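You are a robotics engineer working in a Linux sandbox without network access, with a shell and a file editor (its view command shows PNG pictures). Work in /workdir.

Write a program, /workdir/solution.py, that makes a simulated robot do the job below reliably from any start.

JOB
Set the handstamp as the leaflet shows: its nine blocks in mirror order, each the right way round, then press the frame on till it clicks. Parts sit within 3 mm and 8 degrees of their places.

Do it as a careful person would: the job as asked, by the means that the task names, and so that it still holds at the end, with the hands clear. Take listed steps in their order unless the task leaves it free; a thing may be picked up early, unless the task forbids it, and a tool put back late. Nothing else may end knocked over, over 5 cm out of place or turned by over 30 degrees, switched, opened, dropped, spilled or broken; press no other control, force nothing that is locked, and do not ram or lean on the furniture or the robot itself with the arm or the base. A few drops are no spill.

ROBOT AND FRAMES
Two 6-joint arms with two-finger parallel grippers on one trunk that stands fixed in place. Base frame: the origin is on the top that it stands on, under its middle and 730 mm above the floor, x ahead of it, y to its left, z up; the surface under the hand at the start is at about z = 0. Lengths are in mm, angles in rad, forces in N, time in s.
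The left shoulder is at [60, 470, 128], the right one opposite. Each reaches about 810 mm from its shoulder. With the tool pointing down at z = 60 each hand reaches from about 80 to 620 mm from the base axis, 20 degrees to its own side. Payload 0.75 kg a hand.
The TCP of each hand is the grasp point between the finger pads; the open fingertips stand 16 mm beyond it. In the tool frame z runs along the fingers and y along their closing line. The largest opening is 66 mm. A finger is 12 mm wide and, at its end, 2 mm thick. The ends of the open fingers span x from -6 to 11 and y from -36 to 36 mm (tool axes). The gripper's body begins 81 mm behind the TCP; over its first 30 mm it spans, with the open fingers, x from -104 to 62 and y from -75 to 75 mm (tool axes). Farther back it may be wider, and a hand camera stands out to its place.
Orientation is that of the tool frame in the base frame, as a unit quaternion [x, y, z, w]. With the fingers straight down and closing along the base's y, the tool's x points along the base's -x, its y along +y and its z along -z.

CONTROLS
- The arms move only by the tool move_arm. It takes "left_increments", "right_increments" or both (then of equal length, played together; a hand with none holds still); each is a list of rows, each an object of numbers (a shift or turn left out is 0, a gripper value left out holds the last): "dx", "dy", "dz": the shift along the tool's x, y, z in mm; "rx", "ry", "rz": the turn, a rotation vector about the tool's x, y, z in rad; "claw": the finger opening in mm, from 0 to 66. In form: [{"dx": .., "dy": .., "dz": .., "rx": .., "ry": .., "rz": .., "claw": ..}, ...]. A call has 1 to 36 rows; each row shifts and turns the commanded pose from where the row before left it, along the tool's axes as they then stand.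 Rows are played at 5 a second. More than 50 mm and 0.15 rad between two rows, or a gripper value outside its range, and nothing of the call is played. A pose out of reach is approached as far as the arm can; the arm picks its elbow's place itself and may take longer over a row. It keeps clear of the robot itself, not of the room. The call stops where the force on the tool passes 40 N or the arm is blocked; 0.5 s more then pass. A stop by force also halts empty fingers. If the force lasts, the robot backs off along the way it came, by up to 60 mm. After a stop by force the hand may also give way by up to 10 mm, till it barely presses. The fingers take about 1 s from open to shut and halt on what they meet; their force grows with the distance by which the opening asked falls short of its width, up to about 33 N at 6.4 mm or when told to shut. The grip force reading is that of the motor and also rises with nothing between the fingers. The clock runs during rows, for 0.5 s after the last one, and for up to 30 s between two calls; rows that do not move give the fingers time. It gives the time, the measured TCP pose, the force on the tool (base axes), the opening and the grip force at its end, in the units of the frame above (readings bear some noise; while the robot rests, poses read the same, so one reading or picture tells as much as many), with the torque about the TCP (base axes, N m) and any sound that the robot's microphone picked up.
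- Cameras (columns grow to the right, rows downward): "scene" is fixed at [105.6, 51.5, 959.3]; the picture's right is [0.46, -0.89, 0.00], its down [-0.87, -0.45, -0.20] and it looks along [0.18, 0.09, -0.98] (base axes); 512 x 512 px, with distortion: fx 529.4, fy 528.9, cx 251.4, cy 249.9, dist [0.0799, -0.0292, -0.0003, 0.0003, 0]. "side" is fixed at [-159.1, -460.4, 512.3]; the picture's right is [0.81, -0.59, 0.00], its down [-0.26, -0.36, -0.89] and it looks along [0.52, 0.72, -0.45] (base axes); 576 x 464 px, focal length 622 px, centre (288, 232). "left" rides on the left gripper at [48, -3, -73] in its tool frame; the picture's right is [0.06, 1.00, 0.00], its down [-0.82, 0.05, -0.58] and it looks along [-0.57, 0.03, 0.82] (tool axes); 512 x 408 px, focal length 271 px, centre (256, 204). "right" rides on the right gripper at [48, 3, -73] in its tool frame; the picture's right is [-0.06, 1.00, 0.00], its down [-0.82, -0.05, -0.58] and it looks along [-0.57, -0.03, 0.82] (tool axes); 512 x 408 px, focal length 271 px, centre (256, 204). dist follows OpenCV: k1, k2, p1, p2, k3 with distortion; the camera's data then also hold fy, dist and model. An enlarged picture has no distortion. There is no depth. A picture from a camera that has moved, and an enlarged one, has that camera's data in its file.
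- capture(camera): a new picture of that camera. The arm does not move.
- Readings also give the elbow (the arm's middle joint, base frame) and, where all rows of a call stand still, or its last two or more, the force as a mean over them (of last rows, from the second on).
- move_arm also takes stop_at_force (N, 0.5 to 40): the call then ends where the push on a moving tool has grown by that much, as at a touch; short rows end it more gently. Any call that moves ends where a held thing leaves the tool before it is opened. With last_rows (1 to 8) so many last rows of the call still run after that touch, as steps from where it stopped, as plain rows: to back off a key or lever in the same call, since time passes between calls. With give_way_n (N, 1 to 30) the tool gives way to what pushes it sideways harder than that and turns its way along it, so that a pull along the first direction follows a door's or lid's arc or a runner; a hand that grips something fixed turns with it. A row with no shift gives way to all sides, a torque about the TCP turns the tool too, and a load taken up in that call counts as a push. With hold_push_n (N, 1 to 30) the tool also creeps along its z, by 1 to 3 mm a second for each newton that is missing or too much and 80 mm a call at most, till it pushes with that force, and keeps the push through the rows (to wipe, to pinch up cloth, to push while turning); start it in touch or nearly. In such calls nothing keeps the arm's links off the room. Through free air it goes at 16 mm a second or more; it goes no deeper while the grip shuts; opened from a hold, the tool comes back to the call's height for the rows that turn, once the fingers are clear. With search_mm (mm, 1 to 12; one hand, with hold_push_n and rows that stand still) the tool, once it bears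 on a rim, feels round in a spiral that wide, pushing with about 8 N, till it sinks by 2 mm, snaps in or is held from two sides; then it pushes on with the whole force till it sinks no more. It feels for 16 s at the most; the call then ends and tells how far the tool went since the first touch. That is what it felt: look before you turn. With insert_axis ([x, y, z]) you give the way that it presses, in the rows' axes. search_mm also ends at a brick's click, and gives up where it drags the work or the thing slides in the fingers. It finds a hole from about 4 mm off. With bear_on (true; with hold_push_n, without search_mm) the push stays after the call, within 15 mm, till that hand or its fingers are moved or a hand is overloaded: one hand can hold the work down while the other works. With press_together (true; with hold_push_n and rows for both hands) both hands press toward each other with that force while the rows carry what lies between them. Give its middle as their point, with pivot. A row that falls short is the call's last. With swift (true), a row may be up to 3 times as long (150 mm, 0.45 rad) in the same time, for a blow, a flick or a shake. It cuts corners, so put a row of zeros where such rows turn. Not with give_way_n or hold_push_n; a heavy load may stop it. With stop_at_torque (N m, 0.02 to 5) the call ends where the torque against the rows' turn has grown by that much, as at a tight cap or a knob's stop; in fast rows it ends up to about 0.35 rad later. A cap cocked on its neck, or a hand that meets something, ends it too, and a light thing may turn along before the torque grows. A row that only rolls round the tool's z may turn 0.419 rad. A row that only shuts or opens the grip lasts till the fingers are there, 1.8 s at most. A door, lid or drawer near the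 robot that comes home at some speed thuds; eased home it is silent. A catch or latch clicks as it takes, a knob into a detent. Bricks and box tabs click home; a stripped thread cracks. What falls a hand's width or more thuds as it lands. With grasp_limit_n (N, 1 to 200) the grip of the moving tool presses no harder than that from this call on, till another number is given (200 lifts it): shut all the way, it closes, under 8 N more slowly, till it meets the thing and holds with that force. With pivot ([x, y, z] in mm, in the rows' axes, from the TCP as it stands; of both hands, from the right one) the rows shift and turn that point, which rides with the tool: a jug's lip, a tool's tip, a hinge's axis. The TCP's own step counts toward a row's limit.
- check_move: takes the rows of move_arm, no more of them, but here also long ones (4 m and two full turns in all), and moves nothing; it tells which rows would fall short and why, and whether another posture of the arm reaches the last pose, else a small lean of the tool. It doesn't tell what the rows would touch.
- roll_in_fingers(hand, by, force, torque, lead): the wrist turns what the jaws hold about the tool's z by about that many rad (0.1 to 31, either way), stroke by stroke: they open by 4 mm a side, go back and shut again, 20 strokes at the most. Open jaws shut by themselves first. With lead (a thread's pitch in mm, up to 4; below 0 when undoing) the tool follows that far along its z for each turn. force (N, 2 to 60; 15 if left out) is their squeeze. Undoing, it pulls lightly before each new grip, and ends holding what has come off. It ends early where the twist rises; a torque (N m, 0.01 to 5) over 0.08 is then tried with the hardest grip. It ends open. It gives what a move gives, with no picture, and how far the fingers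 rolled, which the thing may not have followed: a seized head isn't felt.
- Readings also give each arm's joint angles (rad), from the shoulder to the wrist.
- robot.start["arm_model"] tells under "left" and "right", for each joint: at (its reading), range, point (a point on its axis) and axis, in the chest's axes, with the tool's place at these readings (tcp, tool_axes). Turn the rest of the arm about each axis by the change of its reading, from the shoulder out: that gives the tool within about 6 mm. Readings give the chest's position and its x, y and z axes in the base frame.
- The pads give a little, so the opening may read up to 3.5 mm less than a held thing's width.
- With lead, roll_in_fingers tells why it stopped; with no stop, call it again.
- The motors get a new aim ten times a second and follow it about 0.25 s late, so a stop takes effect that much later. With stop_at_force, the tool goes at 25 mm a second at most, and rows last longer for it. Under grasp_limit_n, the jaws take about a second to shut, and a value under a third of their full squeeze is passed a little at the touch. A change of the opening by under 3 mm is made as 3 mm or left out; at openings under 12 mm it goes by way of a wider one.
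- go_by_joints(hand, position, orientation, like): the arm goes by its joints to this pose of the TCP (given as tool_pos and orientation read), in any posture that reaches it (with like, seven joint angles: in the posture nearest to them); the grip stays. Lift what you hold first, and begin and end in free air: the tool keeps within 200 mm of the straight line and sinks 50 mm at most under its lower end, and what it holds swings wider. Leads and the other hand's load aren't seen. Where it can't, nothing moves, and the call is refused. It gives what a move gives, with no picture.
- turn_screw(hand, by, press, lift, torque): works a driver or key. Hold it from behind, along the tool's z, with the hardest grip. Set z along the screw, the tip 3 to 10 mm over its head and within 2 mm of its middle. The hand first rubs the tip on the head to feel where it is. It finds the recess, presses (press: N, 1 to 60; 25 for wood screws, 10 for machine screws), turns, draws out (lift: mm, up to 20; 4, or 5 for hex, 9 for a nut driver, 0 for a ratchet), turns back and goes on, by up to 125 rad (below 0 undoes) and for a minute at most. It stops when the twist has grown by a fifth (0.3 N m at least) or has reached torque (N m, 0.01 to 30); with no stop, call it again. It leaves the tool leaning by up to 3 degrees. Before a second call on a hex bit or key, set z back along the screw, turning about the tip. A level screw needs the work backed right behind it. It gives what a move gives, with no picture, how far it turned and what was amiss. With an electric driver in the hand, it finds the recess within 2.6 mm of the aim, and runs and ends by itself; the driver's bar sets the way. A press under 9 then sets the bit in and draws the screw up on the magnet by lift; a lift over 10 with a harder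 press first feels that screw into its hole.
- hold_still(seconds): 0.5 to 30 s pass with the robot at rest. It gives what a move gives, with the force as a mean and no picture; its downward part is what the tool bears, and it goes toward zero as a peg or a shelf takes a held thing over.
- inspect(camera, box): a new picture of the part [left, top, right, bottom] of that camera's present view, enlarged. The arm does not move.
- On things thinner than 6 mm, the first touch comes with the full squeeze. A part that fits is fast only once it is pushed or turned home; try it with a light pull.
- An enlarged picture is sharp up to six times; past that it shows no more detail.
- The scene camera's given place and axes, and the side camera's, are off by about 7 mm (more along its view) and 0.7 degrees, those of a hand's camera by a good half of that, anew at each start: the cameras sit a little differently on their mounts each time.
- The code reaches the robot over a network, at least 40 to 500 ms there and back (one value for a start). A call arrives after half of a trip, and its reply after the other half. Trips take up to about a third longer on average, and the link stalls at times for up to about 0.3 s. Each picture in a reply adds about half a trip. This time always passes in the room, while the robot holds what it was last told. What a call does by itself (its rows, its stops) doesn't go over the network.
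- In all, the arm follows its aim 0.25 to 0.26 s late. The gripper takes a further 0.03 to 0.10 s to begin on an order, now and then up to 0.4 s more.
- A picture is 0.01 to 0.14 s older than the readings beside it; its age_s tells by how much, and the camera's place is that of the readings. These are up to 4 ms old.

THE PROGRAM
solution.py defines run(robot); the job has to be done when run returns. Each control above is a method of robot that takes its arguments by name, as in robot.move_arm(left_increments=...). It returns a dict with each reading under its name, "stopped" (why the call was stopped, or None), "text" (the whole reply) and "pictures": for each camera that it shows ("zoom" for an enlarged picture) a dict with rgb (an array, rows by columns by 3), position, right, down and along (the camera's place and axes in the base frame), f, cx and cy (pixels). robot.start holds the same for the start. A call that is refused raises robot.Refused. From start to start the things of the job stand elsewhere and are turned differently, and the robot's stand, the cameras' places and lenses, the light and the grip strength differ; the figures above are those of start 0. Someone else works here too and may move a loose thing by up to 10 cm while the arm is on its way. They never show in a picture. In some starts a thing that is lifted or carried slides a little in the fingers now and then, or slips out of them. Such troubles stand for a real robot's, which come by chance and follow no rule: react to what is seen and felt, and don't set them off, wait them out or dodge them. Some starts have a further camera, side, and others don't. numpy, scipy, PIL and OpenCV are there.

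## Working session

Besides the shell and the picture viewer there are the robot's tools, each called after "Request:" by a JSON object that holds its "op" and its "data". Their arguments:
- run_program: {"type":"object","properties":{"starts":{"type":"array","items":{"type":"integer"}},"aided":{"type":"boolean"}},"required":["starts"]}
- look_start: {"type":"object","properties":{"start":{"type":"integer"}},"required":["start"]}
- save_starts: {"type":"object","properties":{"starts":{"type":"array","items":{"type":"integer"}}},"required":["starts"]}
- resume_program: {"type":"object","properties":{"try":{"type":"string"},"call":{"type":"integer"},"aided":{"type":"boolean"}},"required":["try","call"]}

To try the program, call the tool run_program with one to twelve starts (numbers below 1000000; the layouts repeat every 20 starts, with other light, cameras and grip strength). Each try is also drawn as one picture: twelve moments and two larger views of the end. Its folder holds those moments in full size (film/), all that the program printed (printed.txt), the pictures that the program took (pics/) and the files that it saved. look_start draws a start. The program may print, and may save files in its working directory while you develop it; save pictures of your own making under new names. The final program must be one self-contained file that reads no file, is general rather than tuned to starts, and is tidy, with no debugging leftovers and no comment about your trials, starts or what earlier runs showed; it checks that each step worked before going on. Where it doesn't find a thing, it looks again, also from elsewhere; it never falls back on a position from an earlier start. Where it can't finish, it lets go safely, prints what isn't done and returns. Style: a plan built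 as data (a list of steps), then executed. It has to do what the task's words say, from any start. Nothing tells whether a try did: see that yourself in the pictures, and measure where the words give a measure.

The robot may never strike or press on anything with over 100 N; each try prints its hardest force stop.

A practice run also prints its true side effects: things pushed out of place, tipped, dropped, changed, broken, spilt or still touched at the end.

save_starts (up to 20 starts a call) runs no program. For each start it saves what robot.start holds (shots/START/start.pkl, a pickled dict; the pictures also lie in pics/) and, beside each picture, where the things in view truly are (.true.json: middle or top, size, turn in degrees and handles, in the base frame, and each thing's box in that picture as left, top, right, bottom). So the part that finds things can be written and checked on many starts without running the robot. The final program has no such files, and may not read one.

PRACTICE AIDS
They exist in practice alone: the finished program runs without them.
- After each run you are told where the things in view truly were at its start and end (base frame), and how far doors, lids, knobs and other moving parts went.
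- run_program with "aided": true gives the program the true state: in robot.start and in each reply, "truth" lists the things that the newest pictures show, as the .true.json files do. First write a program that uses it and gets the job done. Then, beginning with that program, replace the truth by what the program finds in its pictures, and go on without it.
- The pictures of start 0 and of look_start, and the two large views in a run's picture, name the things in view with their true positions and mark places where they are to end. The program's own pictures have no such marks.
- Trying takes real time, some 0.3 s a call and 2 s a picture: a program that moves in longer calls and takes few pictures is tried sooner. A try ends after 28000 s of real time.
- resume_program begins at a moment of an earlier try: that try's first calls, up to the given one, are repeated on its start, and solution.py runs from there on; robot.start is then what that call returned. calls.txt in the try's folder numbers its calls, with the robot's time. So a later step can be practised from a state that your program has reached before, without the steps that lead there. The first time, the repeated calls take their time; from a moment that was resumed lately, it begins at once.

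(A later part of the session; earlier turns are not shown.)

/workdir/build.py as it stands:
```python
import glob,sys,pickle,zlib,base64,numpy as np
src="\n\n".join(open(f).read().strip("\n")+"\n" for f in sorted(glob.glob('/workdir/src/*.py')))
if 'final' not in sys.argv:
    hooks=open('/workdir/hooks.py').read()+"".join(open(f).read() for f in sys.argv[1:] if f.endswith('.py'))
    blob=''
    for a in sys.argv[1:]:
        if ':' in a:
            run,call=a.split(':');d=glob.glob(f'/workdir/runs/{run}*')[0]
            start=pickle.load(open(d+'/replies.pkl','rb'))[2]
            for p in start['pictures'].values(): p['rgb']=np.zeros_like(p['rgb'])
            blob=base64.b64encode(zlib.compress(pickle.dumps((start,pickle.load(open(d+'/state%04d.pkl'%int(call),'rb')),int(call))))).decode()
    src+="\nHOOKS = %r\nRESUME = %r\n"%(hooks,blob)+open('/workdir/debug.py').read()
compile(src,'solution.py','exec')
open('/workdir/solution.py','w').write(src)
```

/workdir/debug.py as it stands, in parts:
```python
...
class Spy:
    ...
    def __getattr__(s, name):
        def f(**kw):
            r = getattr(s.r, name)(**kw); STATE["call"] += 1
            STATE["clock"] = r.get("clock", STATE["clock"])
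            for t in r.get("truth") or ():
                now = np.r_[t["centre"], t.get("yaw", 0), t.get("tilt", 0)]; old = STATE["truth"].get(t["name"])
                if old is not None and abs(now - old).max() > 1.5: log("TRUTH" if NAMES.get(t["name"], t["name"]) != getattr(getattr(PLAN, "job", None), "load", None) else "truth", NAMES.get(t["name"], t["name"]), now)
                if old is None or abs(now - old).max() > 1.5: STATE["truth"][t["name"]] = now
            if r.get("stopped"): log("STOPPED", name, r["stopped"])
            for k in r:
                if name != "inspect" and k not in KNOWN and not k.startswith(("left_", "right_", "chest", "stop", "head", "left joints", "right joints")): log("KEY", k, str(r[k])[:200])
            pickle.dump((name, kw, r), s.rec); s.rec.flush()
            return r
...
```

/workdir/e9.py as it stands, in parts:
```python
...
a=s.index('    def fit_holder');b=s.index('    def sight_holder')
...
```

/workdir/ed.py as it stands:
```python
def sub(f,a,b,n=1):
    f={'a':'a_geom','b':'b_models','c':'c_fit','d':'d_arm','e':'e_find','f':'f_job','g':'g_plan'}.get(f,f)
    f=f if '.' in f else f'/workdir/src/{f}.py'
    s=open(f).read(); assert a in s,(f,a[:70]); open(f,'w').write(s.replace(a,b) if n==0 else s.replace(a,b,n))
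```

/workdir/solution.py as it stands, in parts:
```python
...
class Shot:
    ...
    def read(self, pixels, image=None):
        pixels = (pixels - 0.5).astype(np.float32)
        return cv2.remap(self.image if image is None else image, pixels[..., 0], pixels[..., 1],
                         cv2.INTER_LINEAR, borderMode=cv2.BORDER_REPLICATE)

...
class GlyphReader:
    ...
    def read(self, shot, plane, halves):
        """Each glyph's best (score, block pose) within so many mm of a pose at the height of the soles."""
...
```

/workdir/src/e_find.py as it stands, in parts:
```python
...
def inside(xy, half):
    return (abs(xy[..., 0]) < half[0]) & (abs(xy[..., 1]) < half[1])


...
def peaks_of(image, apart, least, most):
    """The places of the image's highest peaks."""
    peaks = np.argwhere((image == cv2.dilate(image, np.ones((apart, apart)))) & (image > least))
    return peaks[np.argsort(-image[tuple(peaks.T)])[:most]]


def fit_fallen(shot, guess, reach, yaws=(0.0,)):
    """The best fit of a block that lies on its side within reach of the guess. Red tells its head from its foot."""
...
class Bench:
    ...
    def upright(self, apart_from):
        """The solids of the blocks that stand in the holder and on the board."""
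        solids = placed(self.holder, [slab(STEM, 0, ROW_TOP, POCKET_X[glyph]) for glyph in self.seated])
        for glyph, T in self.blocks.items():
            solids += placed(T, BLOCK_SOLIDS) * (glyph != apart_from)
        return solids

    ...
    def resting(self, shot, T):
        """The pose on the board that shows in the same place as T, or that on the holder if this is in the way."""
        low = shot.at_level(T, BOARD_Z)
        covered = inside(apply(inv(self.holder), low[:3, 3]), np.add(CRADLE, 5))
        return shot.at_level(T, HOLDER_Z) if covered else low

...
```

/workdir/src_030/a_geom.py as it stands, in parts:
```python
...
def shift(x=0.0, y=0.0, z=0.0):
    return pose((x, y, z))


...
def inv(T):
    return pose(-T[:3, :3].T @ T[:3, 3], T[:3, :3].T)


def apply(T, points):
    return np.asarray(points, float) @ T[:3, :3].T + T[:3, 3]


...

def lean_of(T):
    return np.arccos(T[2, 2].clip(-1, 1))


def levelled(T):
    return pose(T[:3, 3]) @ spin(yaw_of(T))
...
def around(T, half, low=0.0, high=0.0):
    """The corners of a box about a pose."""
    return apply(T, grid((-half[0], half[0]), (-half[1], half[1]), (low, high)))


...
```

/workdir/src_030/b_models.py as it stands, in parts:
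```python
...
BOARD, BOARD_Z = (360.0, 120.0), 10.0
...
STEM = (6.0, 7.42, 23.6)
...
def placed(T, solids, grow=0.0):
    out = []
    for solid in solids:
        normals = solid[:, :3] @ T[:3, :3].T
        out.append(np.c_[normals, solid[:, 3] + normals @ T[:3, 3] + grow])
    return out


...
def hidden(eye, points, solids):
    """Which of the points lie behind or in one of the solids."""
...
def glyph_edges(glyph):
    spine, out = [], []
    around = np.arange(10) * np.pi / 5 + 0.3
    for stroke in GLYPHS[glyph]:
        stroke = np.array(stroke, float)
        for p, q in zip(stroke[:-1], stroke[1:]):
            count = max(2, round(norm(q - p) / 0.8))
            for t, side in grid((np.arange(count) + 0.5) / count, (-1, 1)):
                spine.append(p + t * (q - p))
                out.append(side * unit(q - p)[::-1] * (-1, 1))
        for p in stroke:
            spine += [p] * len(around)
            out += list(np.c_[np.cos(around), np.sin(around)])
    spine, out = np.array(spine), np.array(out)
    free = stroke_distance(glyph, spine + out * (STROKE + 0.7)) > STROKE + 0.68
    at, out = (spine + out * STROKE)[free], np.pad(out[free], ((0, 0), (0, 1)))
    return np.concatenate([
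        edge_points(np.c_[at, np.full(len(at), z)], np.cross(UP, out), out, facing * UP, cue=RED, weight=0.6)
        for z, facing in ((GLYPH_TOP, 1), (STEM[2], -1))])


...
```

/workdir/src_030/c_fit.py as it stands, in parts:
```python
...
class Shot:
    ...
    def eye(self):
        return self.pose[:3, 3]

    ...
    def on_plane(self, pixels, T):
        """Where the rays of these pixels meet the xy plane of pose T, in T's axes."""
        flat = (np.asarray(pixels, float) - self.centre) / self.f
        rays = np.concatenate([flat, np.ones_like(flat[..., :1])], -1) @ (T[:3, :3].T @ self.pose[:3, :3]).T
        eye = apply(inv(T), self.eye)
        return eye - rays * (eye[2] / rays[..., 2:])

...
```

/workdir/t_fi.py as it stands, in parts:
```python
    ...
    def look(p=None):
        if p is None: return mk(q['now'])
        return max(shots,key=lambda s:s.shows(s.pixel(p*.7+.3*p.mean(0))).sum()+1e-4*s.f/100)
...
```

```bash
cd /workdir && cat xs.py && sed -n 526,560p runs/031_start103/log.txt | cut -c1-220; ls runs/031_start103 | grep f05 | tr '\n' ' '
```

```text
import sys,re
from dev import *
def grab(run,calls):
    f=open(glob.glob(f'runs/{run}*')[0]+'/replies.pkl','rb');out=[]
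    for i in range(max(calls)+1):
        n,kw,r=pickle.load(f)
        if i in calls:
            p=glob.glob(f'runs/{run}*')[0]+'/f%04d.jpg'%i
            out.append(label(cv2.imread(p) if os.path.exists(p) else r['pictures']['zoom']['rgb'][...,::-1].copy(),'%s c%d'%(run[-3:],i),45))
    return out
if __name__=='__main__':
    ims=[]
    for a in sys.argv[3:]:
        run,cs=a.split(':');run=run.replace('/','_start');ims+=grab(run,[int(c) for c in cs.split(',')])
    mont(ims,'v/a.png',int(sys.argv[1]),int(sys.argv[2]))
 826.1 c512 SETBACK seat_block test drop 
 826.1 c512 > let_go
 835.6 c514 > prepare
 835.6 c529   take_stock H [198.   -23.02 -91.67] seated MI | A[190, 234, -77] 2[264, 248, -72] T[204, 172, -107] 7[187, 125, -87] 3[284, 166, 178] 8[201, -251, 48] 4[243, -227, -82] 6[178, -280, -82] K[242, -281, -97] |
 835.6 c529 > true_arms
 835.6 c529 > set_block M
 835.6 c529 > set_block I
 835.6 c529 > set_block N
 835.6 c529 > find_fallen
 835.6 c552   find_fallen [191.02 -85.3   60.     0.     0.    -1.74] 
 835.6 c552 > stand_up
 835.6 c552   plan_fallen right [ -2.5   0.    3.5   0.    0.  -90. ] 
 835.6 c552   free_spot a fallen block [ 321.83 -236.72  -91.67] 
 835.6 c552 > pick r a fallen block 34 20
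 880.6 c555   sight_fallen r 25 d [ 2.23  1.35  1.44 -0.01 -0.11 -0.66] tip [ -4.57  -1.42  56.86  -0.22  -0.03 -89.26] t_fallen:0.74/0.00/130
 883.2 c557   sight_fallen r 10 d [ 1.11  5.04  0.69 -0.02  0.19  0.27] tip [ -4.75  -5.65  31.66   0.04  -0.09 -90.55] t_fallen:0.75/0.00/131
 887.3 c559   approach miss [ 0.05  0.69 -1.   -0.09 -0.01 -0.03] 
 887.3 c560   sight_fallen r 8 d [ 0.99 -7.06  0.18 -0.04 -0.06  0.08] tip [ -3.41   7.72  20.33  -0.07  -0.   -90.1 ] t_fallen:0.61/0.00/89
 891.3 c562   approach miss [ 0.34 -1.32  0.26 -0.2   0.08  0.11] 
 891.3 c563   sight_fallen r 8 d [-0.11  2.87  0.3   0.13  0.03 -2.62] tip [ -1.84  -4.27  21.44  -0.29  -0.22 -87.27] t_fallen:0.75/0.00/109
 895.4 c565   approach miss [ 0.    0.07 -0.62  0.11  0.04 -0.1 ] 
 895.4 c566   sight_fallen r 8 d [ 0.99  1.    2.42 -0.05 -0.03  2.68] tip [ -3.53  -0.75  18.46   0.05   0.19 -92.79] t_fallen:0.63/0.00/92
 899.5 c568   approach miss [ 0.06 -0.03  0.43  0.13 -0.19  0.13] 
 899.5 c569   sight_fallen r 8 d [-0.63 -0.41 -0.56 -0.01  0.    3.74] tip [ -1.73   0.53  22.5    0.26  -0.05 -93.6 ] t_fallen:0.63/0.00/92
 902.6 c570   sink 18.6 [187.65 -74.78  83.63] F [0.1, 0.9, 2.2] 
 904.6 c571 TRUTH M [199. -75.  64. -92.   2.]
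 904.6 c571 TRUTH I [200. -59.  64. -92.   2.]
 904.6 c571 TRUTH N [ 211.   48.   67. -141.   90.]
 904.6 c571 TRUTH type holder [202. -10.  40. -92.   0.]
 904.6 c571   grip 0 20 (14.2, 17.2) 
 906.2 c572 TRUTH M [200. -75.  64. -92.   0.]
 906.2 c572 TRUTH I [200. -59.  64. -94.   0.]
 906.2 c572 TRUTH N [211.  48.  67. -79.  90.]
 906.2 c572   grip 23.2 (23.2, 0.0) 
 908.6 c573 SETBACK pick the fingers missed the part 
f0500.jpg f0503.jpg f0507.jpg f0529.jpg f0534.jpg f0535.jpg f0555.jpg f0557.jpg f0560.jpg f0563.jpg f0566.jpg f0569.jpg f0591.jpg f0595.jpg f0596.jpg f0597.jpg 
```

```bash
cd /workdir && grep -n "type holder\|take_stock" runs/031_start103/log.txt | cut -c1-130; python3 xs.py 3 420 031/103:530,534,535,555,560,569
```

```text
4:  11.7 c23   take_stock H [214.17 -22.43 -89.66] seated  | A[198, 234, -75] 2[272, 250, -70] M[291, 154, -5] T[214, 173, -105] 7
41: 105.2 c83   take_stock H [214.17 -22.43 -89.66] seated  | A[198, 234, -75] 2[272, 250, -70] T[214, 173, -105] 7[198, 125, -85]
104: 218.4 c149   take_stock H [214.17 -22.44 -89.66] seated  | A[198, 234, -75] 2[272, 250, -70] T[214, 173, -105] 7[198, 125, -8
159: 325.5 c212   take_stock H [214.18 -22.45 -89.66] seated  | A[198, 234, -75] 2[272, 250, -70] M[335, 243, -180] T[214, 173, -1
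226: 440.0 c285   take_stock H [214.18 -22.45 -89.66] seated M | A[198, 234, -75] 2[272, 250, -70] T[214, 173, -105] 7[198, 125, -
257: 468.9 c299 TRUTH type holder [217. -10.  40. -90.   0.]
273: 473.0 c302 TRUTH type holder [215. -10.  40. -91.   0.]
287: 474.8 c303 TRUTH type holder [212. -10.  40. -91.   0.]
302: 478.9 c306 TRUTH type holder [209. -10.  40. -91.   0.]
321: 484.7 c310 TRUTH type holder [206. -11.  40. -92.   0.]
339: 488.8 c313 TRUTH type holder [204. -10.  40. -92.   0.]
414: 604.2 c384   take_stock H [198.   -23.02 -91.67] seated M | A[190, 234, -77] 2[264, 248, -72] T[204, 172, -107] 7[187, 125, -
451: 676.1 c431   take_stock H [198.   -23.02 -91.67] seated M | A[190, 234, -77] 2[264, 248, -72] T[204, 172, -107] 7[187, 125, -
529: 835.6 c529   take_stock H [198.   -23.02 -91.67] seated MI | A[190, 234, -77] 2[264, 248, -72] T[204, 172, -107] 7[187, 125, 
554: 904.6 c571 TRUTH type holder [202. -10.  40. -92.   0.]
563: 920.5 c591   take_stock H [198.   -23.02 -91.67] seated MI | A[190, 234, -77] 2[264, 248, -72] T[204, 172, -107] 7[187, 125, 
596:1015.2 c660   take_stock H [198.   -23.02 -91.67] seated MI | A[190, 234, -77] 2[264, 248, -72] T[204, 172, -107] 7[187, 125, 
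619:1081.2 c700 TRUTH type holder [204. -10.  40. -92.   0.]
626:1097.1 c720   take_stock H [198.   -23.02 -91.67] seated MI | A[190, 234, -77] 2[264, 248, -72] T[204, 172, -107] 7[187, 125, 
```

View /workdir/v/a.png

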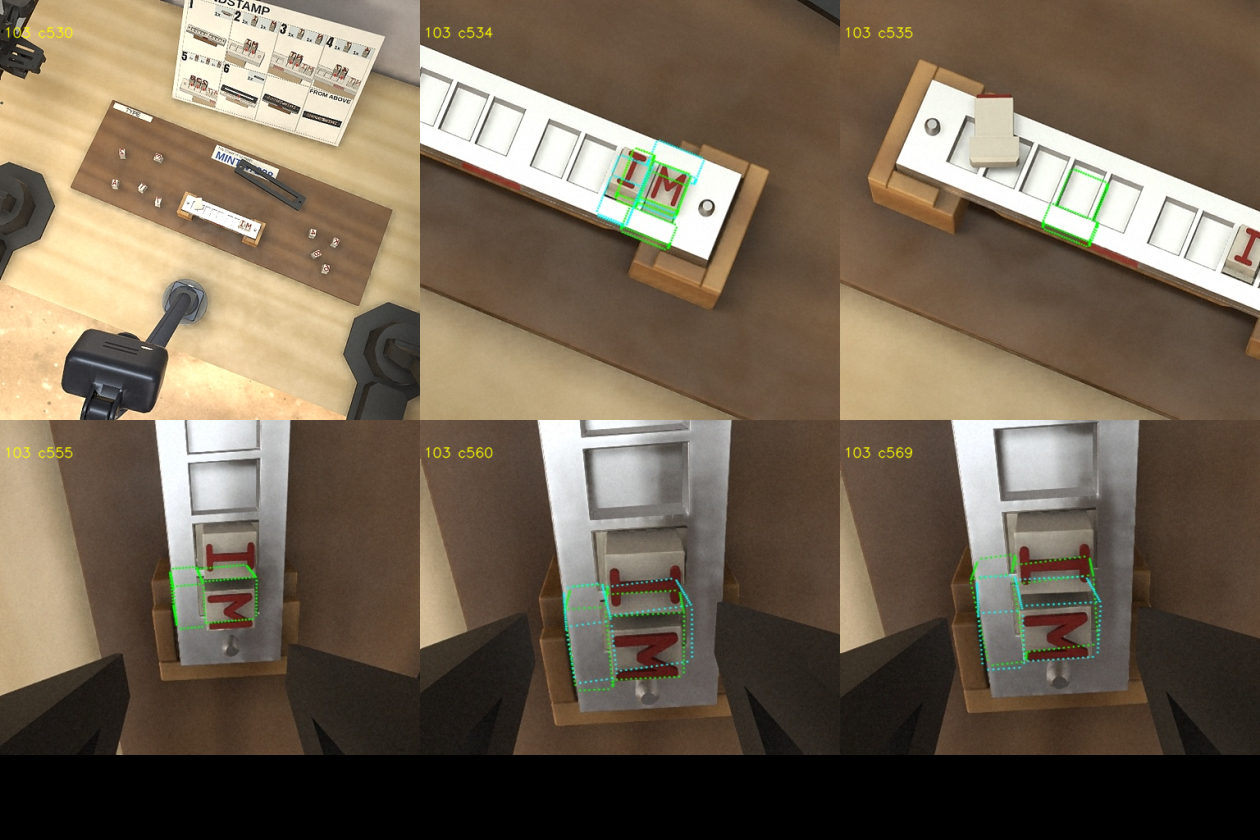

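```bash
cd /workdir && sed -n 226,362p runs/031_start103/log.txt | grep -v "TRUTH [A-HJ-Z0-9f]\|TRUTH type board" | cut -c1-200; python3 xs.py 3 420 031/103:294,296,298,301,305,312
```

```text
 440.0 c285   take_stock H [214.18 -22.45 -89.66] seated M | A[198, 234, -75] 2[272, 250, -70] T[214, 173, -105] 7[198, 125, -85] 3[294, 169, -180] 8[224, -250, 45] 4[265, -225, -80] N[205, -195, -40]
 440.0 c285 > true_arms
 440.0 c285 > set_block M
 440.0 c285 > set_block I
 440.0 c285 > find_fallen
 440.0 c289   find_fallen [ 254.38 -122.04   10.      0.      0.    108.55] 
 440.0 c289 > stand_up
 440.0 c289   plan_fallen right [ -2.5    0.     5.1   17.98 -17.98  88.69] 
 440.0 c289   free_spot a fallen block [ 345.5  -241.66  -89.66] 
 440.0 c289 > pick r a fallen block 34 20
 457.5 c292   sight_fallen r 25 d [ 6.44 -3.7  10.07  0.09 -0.03 10.99] tip [-15.76 -34.98  97.96  15.88 -18.86  77.98] t_fallen:0.67/0.00/117
 460.9 c293 TRUTH I [ 261. -113.   16.    4.   90.]
 460.9 c294 TRUTH I [ 261. -113.   16.   -3.   90.]
 460.9 c294   sight_fallen r 10 d [-3.46 -1.03 -4.53 -0.07 -0.01 -1.2 ] tip [  0.39  -0.14  38.38  18.33 -18.22  89.65] t_fallen:0.56/0.00/98
 465.0 c296 TRUTH I [ 261. -113.   16.   -8.   90.]
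 465.0 c296   approach miss [ 1.13 -0.86  0.01  0.34 -0.31 -0.39] 
 465.0 c297   sight_fallen r 8 d [-1.92  0.71 -4.5  -0.    0.06  7.77] tip [ -2.02  -1.16  27.58  15.87 -18.66  80.75] t_fallen:0.60/0.00/105
 467.1 c298 TRUTH I [ 259. -113.   16.  -20.   90.]
 468.9 c299 TRUTH I [ 258. -114.   16.  -25.   90.]
 468.9 c299 TRUTH type holder [217. -10.  40. -90.   0.]
 470.9 c300 TRUTH I [ 258. -114.   16.   -6.   90.]
 470.9 c300   approach miss [ 0.64  0.34  0.68  0.31 -0.05 -0.08] 
 470.9 c301   sight_fallen r 8 d [ 1.97  4.3   0.92 -0.01 -0.04 -7.72] tip [ -3.76  -5.64  22.85  19.19 -17.06  96.26] t_fallen:0.57/0.00/85
 473.0 c302 TRUTH I [ 255. -114.   16.   49.   90.]
 473.0 c302 TRUTH type holder [215. -10.  40. -91.   0.]
 474.8 c303 TRUTH I [ 252. -114.   16.  -37.   90.]
 474.8 c303 TRUTH type holder [212. -10.  40. -91.   0.]
 476.8 c304   approach miss [-3.21 -0.39 -0.34 -0.09  0.3   0.47] 
 476.8 c305 TRUTH I [ 252. -114.   16.  -14.   90.]
 476.8 c305   sight_fallen r 8 d [ 2.45  2.59  2.94  0.06 -0.05 -0.86] tip [ -3.76   0.47  19.84  18.43 -18.03  89.97] t_fallen:0.55/0.00/97
 478.9 c306 TRUTH I [ 248. -114.   16.  -42.   90.]
 478.9 c306 TRUTH type holder [209. -10.  40. -91.   0.]
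 480.9 c307 TRUTH I [ 248. -114.   16.  -54.   90.]
 480.9 c307   approach miss [-1.09  0.59  0.78  0.05  0.45  0.34] 
 480.9 c308   sight_fallen r 8 d [ 1.22  4.11 -3.61 -0.05  0.07  6.64] tip [ -3.03  -3.    27.51  16.78 -19.25  82.51] 
 482.9 c309 TRUTH I [ 247. -114.   16.  -23.   90.]
 484.7 c310 TRUTH I [ 244. -114.   16.  -15.   90.]
 484.7 c310 TRUTH type holder [206. -11.  40. -92.   0.]
 486.8 c311 TRUTH I [ 244. -114.   16.  -12.   90.]
 486.8 c311   approach miss [-1.26  0.35 -0.02  0.2   0.4  -0.08] 
 486.8 c312 TRUTH I [ 244. -114.   16.  -10.   90.]
 486.8 c312   sight_fallen r 8 d [ 2.55  4.96  1.1  -0.02 -0.03 -7.62] tip [ -3.36  -4.54  22.    19.42 -17.56  96.14] t_fallen:0.62/0.00/92
 488.8 c313 TRUTH I [ 242. -114.   16.  -22.   90.]
 488.8 c313 TRUTH type holder [204. -10.  40. -92.   0.]
 490.8 c314 TRUTH I [ 242. -114.   16.  -12.   90.]
 490.8 c314   approach miss [-0.74 -1.51 -0.91 -0.26  0.32 -0.09] 
 490.8 c315   sight_fallen r 8 d [1.14 1.84 0.74 0.03 0.03 0.72] tip [ -4.7   -0.32  21.48  18.16 -18.32  87.84] t_fallen:0.59/0.00/104
 493.7 c316 TRUTH I [ 242. -114.   16.   -7.   90.]
 493.7 c316   sink 17.3 [ 229.98 -108.09   39.72] F [5.5, 1.0, 7.9] 
 495.3 c317   sink 4.5 [ 230.98 -108.02   35.44] F [5.7, -0.1, 8.1] 
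 497.1 c318 TRUTH I [ 240. -114.   16. -143.   90.]
 497.1 c318   grip 0 20 (25.8, 19.0) 
 499.5 c319 TRUTH I [ 237. -114.   43. -113.   90.]
 499.5 c319   gauge r held [ -2.5    0.     5.1   17.98 -17.98  88.69] 
 499.5 c319 > put_down r
 502.3 c320 TRUTH I [ 234. -115.  119.  -15.   90.]
 510.2 c321 TRUTH I [ 348. -221.  130.  -57.   83.]
 511.6 c322 TRUTH I [ 351. -224.  130.  -32.   87.]
 511.6 c322   gauge r held [ -2.5    0.     5.1   17.98 -17.98  88.69] 
 514.6 c323 TRUTH I [ 351. -221.   43.  -35.   87.]
 516.4 c324 TRUTH I [ 345. -217.   42.  -38.   86.]
 518.4 c325 TRUTH I [ 350. -222.   33.  -38.   87.]
 518.4 c325   approach miss [-0.85 -0.94  0.63  0.07  0.28 -0.34] Traceback (most recent call last):
  File "/workdir/xs.py", line 14, in <module>
    run,cs=a.split(':');run=run.replace('/','_start');ims+=grab(run,[int(c) for c in cs.split(',')])
                                                           ~~~~^^^^^^^^^^^^^^^^^^^^^^^^^^^^^^^^^^^^^
  File "/workdir/xs.py", line 9, in grab
    out.append(label(cv2.imread(p) if os.path.exists(p) else r['pictures']['zoom']['rgb'][...,::-1].copy(),'%s c%d'%(run[-3:],i),45))
                                                             ~~~~~~~~~~~~~^^^^^^^^
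KeyError: 'zoom'
```

```bash
cd /workdir && cat > /tmp/e.py <<'EOF'
from ed import sub
sub('e','''        upright = placed(np.eye(4), self.upright(None), 2)
        for row, column in peaks_of(change, 11, 0.08, 40):
            guess = self.resting(now, shift(*now.on_plane((column, row), np.eye(4))))
            on_board = inside(apply(inv(self.board), guess[:3, 3]), BOARD)
            if on_board and not hidden(now.eye, guess[None, :3, 3], upright)[0]:
                shot = look(around(guess, (40, 40)))
                seen = fit_fallen(shot, guess, 12.5, np.arange(10) * np.pi / 5)
                score = seen.found + 0.5 * min(change[row, column], 0.4)
                if score > best:
''','''        upright = placed(np.eye(4), self.upright(None), 2)

        def possible(T):
            middle = apply(T, [(0, 0, STEM[0])])
            return inside(apply(inv(self.board), middle[0]), BOARD) and not hidden(now.eye, middle, upright)[0]

        for row, column in peaks_of(change, 11, 0.08, 60):
            guess = self.resting(now, shift(*now.on_plane((column, row), np.eye(4))))
            if possible(guess):
                shot = look(around(guess, (40, 40)))
                seen = fit_fallen(shot, guess, 12.5, np.arange(10) * np.pi / 5)
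                score = seen.found + 0.5 * min(change[row, column], 0.4)
                if score > best and possible(seen.pose):
''')
EOF
PYTHONPATH=. python3 /tmp/e.py && cat t_fi.py && python3 t_fi.py scene 2>&1 | tail -30
```

```text
import dev
from dev import *
import time
seqs,scenes=pickle.load(open('hc/fallen.pkl','rb'));ims=[]
def mk(d):
    s=Shot.__new__(Shot);vars(s).update(d);s.image=s.image.astype(np.float32);return s
def crop(s,F,t,cue=ANY):
    m=max(fallen_models(cue),key=lambda m:fit([s],m,F.pose,(.01,)*3+(.001,)*3,(0.5,)).found)
    im=draw(s,m,F.pose);c=apply(F.pose,(0,0,6));u=s.pixel(c).astype(int).clip(0,s.size);h=int(28*s.scale(c))
    ims.append(label(cv2.resize(np.pad(im,((h,h),(h,h),(0,0)))[u[1]:u[1]+2*h,u[0]:u[0]+2*h],(200,200)),t))
if 'hand' in sys.argv:
  for q in seqs:
    g=q['guess']
    if q['run']=='029_start116': g=g@shift(z=50);g[:2,3]+=(-9.6,5.6)
    for (c,high),d in list(zip(q['calls'],q['shots']))[:4]:
        s=mk(d);t=time.time();F=fit_fallen(s,levelled(g),25 if high else 10)
        print(q['run'],c,'%.2f'%F.found,p6(inv(g)@F.pose)[[0,1,2,5]],'%.1fs'%(time.time()-t));crop(s,F,'%s %d %.2f'%(q['run'][-3:],c,F.found))
        if F.found>0.6: g=F.pose
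  mont(ims,'v/a.png',10,170)
else:
  _f=dev.fit_fallen
  def ff(sh,g,*a):
    F=_f(sh,g,*a);got.append((F,sh));return F
  dev.fit_fallen=ff
  for q in scenes:
    b=Bench(None);vars(b).update(q['bench']);shots=[mk(d) for d in q['shots']];got=[]
    def look(p=None):
        if p is None: return mk(q['now'])
        return max(shots,key=lambda s:s.shows(s.pixel(p*.7+.3*p.mean(0))).sum()+1e-4*s.f/100)
    t=time.time();T=b.find_fallen(look,mk(q['before']));got.sort(key=lambda x:-x[0].found)
    print(q['run'],q['call'],None if T is None else p6(T)[[0,1,2,5]].round(),q['truth'],[round(float(F.found),2) for F,_ in got],'%.1fs'%(time.time()-t),flush=True)
    for F,s in got[:2]: crop(s,F,'%s %d %.2f'%(q['run'][-3:],q['call'],F.found))
  mont(ims,'v/b.png',8,200)
028_start101 110 [408. -19.  10. -34.] {'M': array([395., -13.,  16.])} [0.78, 0.45, 0.0] 3.7s
028_start102 82 [350. 303.  10.  18.] {'M': array([333., 295.,  16.])} [0.9, 0.0] 2.3s
028_start102 472 [221. -38.  60.   0.] {'N': array([105.,  14.,   9.])} [0.7, 0.7, 0.69, 0.69, 0.67, 0.66, 0.66, 0.35, 0.22, 0.0, 0.0] 12.4s
028_start105 81 [ 285.  236.   10. -152.] {'M': array([307., 252.,  16.])} [0.75, 0.0] 2.4s
028_start105 233 [ 230. -172.   10. -132.] {'I': array([ 249., -152.,   16.])} [0.91, 0.48, 0.26, 0.24, 0.0] 6.0s
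028_start105 362 [ 330. -232.   10.  -86.] {'I': array([ 346., -212.,   16.])} [0.82, 0.48, 0.23, 0.21, 0.0] 5.6s
029_start100 82 [363. 194.  10.  52.] {'M': array([352., 190.,  16.])} [0.89, 0.56, 0.55, 0.52, 0.5, 0.45, 0.28] 7.6s
029_start101 111 None {'M': array([473.,   0.,   6.])} [0.0] 1.1s
029_start105 79 [228. 248.  10. -18.] {'M': array([244., 264.,  16.])} [0.88, 0.0, 0.0] 3.2s
029_start105 225 [ 233. -162.   10. -109.] {'I': array([ 251., -142.,   16.])} [0.66, 0.28, 0.24, 0.21, 0.0] 5.4s
029_start107 82 [358. 134.  10.  15.] {'M': array([346., 134.,  16.])} [0.83, 0.29] 2.1s
029_start107 209 [ 249. -208.   10.   24.] {'I': array([ 237., -210.,   19.])} [0.74, 0.31, 0.27] 3.3s
029_start107 352 [266. -42.  10. -76.] {'N': array([256., -39.,  16.])} [0.57, 0.53, 0.52, 0.49, 0.43, 0.42, 0.27, 0.27, 0.26] 9.7s
029_start107 429 [207.   3.  60.  -0.] {'N': array([239., -33.,  16.])} [0.62, 0.62, 0.6, 0.57, 0.53, 0.49, 0.49, 0.48, 0.43, 0.42, 0.41, 0.4, 0.4, 0.4, 0.4, 0.38, 0.38, 0.37, 0.35, 0.34, 0.33, 0.31, 0.31, 0.31, 0.3, 0.3, 0.29, 0.28, 0.0, 0.0, 0.0] 31.2s
029_start112 83 [351.  -2.  10. -52.] {'M': array([339., -12.,  19.])} [0.69, 0.0] 2.2s
029_start112 202 [358.  11.  10. -31.] {'M': array([345.,   1.,  19.])} [0.57, 0.39, 0.38, 0.35, 0.29, 0.29, 0.28, 0.25, 0.0] 9.8s
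029_start116 117 [277. -53.  60.  -3.] {'M': array([280., -55.,  67.])} [0.7, 0.3] 2.1s
```

```bash
cd /workdir && python3 build.py final && (python3 -m pyflakes solution.py 2>&1 | head; python3 -m pycodestyle --max-line-length=120 solution.py 2>&1 | head -5); python3 - <<'EOF'
import ast,re,collections
src=open('/workdir/solution.py').read();t=ast.parse(src)
names=[]
for n in ast.walk(t):
    if isinstance(n,(ast.FunctionDef,ast.ClassDef)): names.append(n.name)
for n in t.body:
    if isinstance(n,ast.Assign):
        for x in ast.walk(n.targets[0]):
            if isinstance(x,ast.Name): names.append(x.id)
for n in ast.walk(t):
    if isinstance(n,ast.Attribute) and isinstance(n.ctx,ast.Store): names.append(n.attr)
print([n for n in set(names) if len(re.findall(r'\b'+n+r'\b',src))<2])
# unused locals / arguments
for f in ast.walk(t):
    if isinstance(f,ast.FunctionDef):
        st={x.id for x in ast.walk(f) if isinstance(x,ast.Name) and isinstance(x.ctx,ast.Store)}|{a.arg for a in f.args.args}
        ld={x.id for x in ast.walk(f) if isinstance(x,ast.Name) and isinstance(x.ctx,ast.Load)}
        if st-ld-{'_','self'}: print(f.name,st-ld-{'_','self'})
print([i+1 for i,l in enumerate(src.split('\n')) if len(l)>120], len(src.split('\n')))
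EOF
```

```text
python3.13: No module named pyflakes
python3.13: No module named pycodestyle
['run', 'lean_of']
[] 1825
```

```bash
cd /workdir && cat > /tmp/e.py <<'EOF'
from ed import sub
sub('a','''def lean_of(T):
    return np.arccos(T[2, 2].clip(-1, 1))


''','')
sub('b','''    around = np.arange(10) * np.pi / 5 + 0.3
''','''    angles = np.arange(10) * np.pi / 5 + 0.3
''')
sub('b','''            spine += [p] * len(around)
            out += list(np.c_[np.cos(around), np.sin(around)])
''','''            spine += [p] * len(angles)
            out += list(np.c_[np.cos(angles), np.sin(angles)])
''')
sub('debug.py','''not k.startswith(("left_", "right_", "chest", "stop", "head", "left joints", "right joints"))''','''not k.startswith(("left_", "right_", "chest", "stop", "head", "left joints", "right joints"))''')
EOF
PYTHONPATH=. python3 /tmp/e.py && grep -n lean_of hooks.py debug.py; df -h /workdir | tail -1; du -sh runs; python3 build.py
```

```text
/dev/vda        252G   21G   61G  25% /
18G	runs
```

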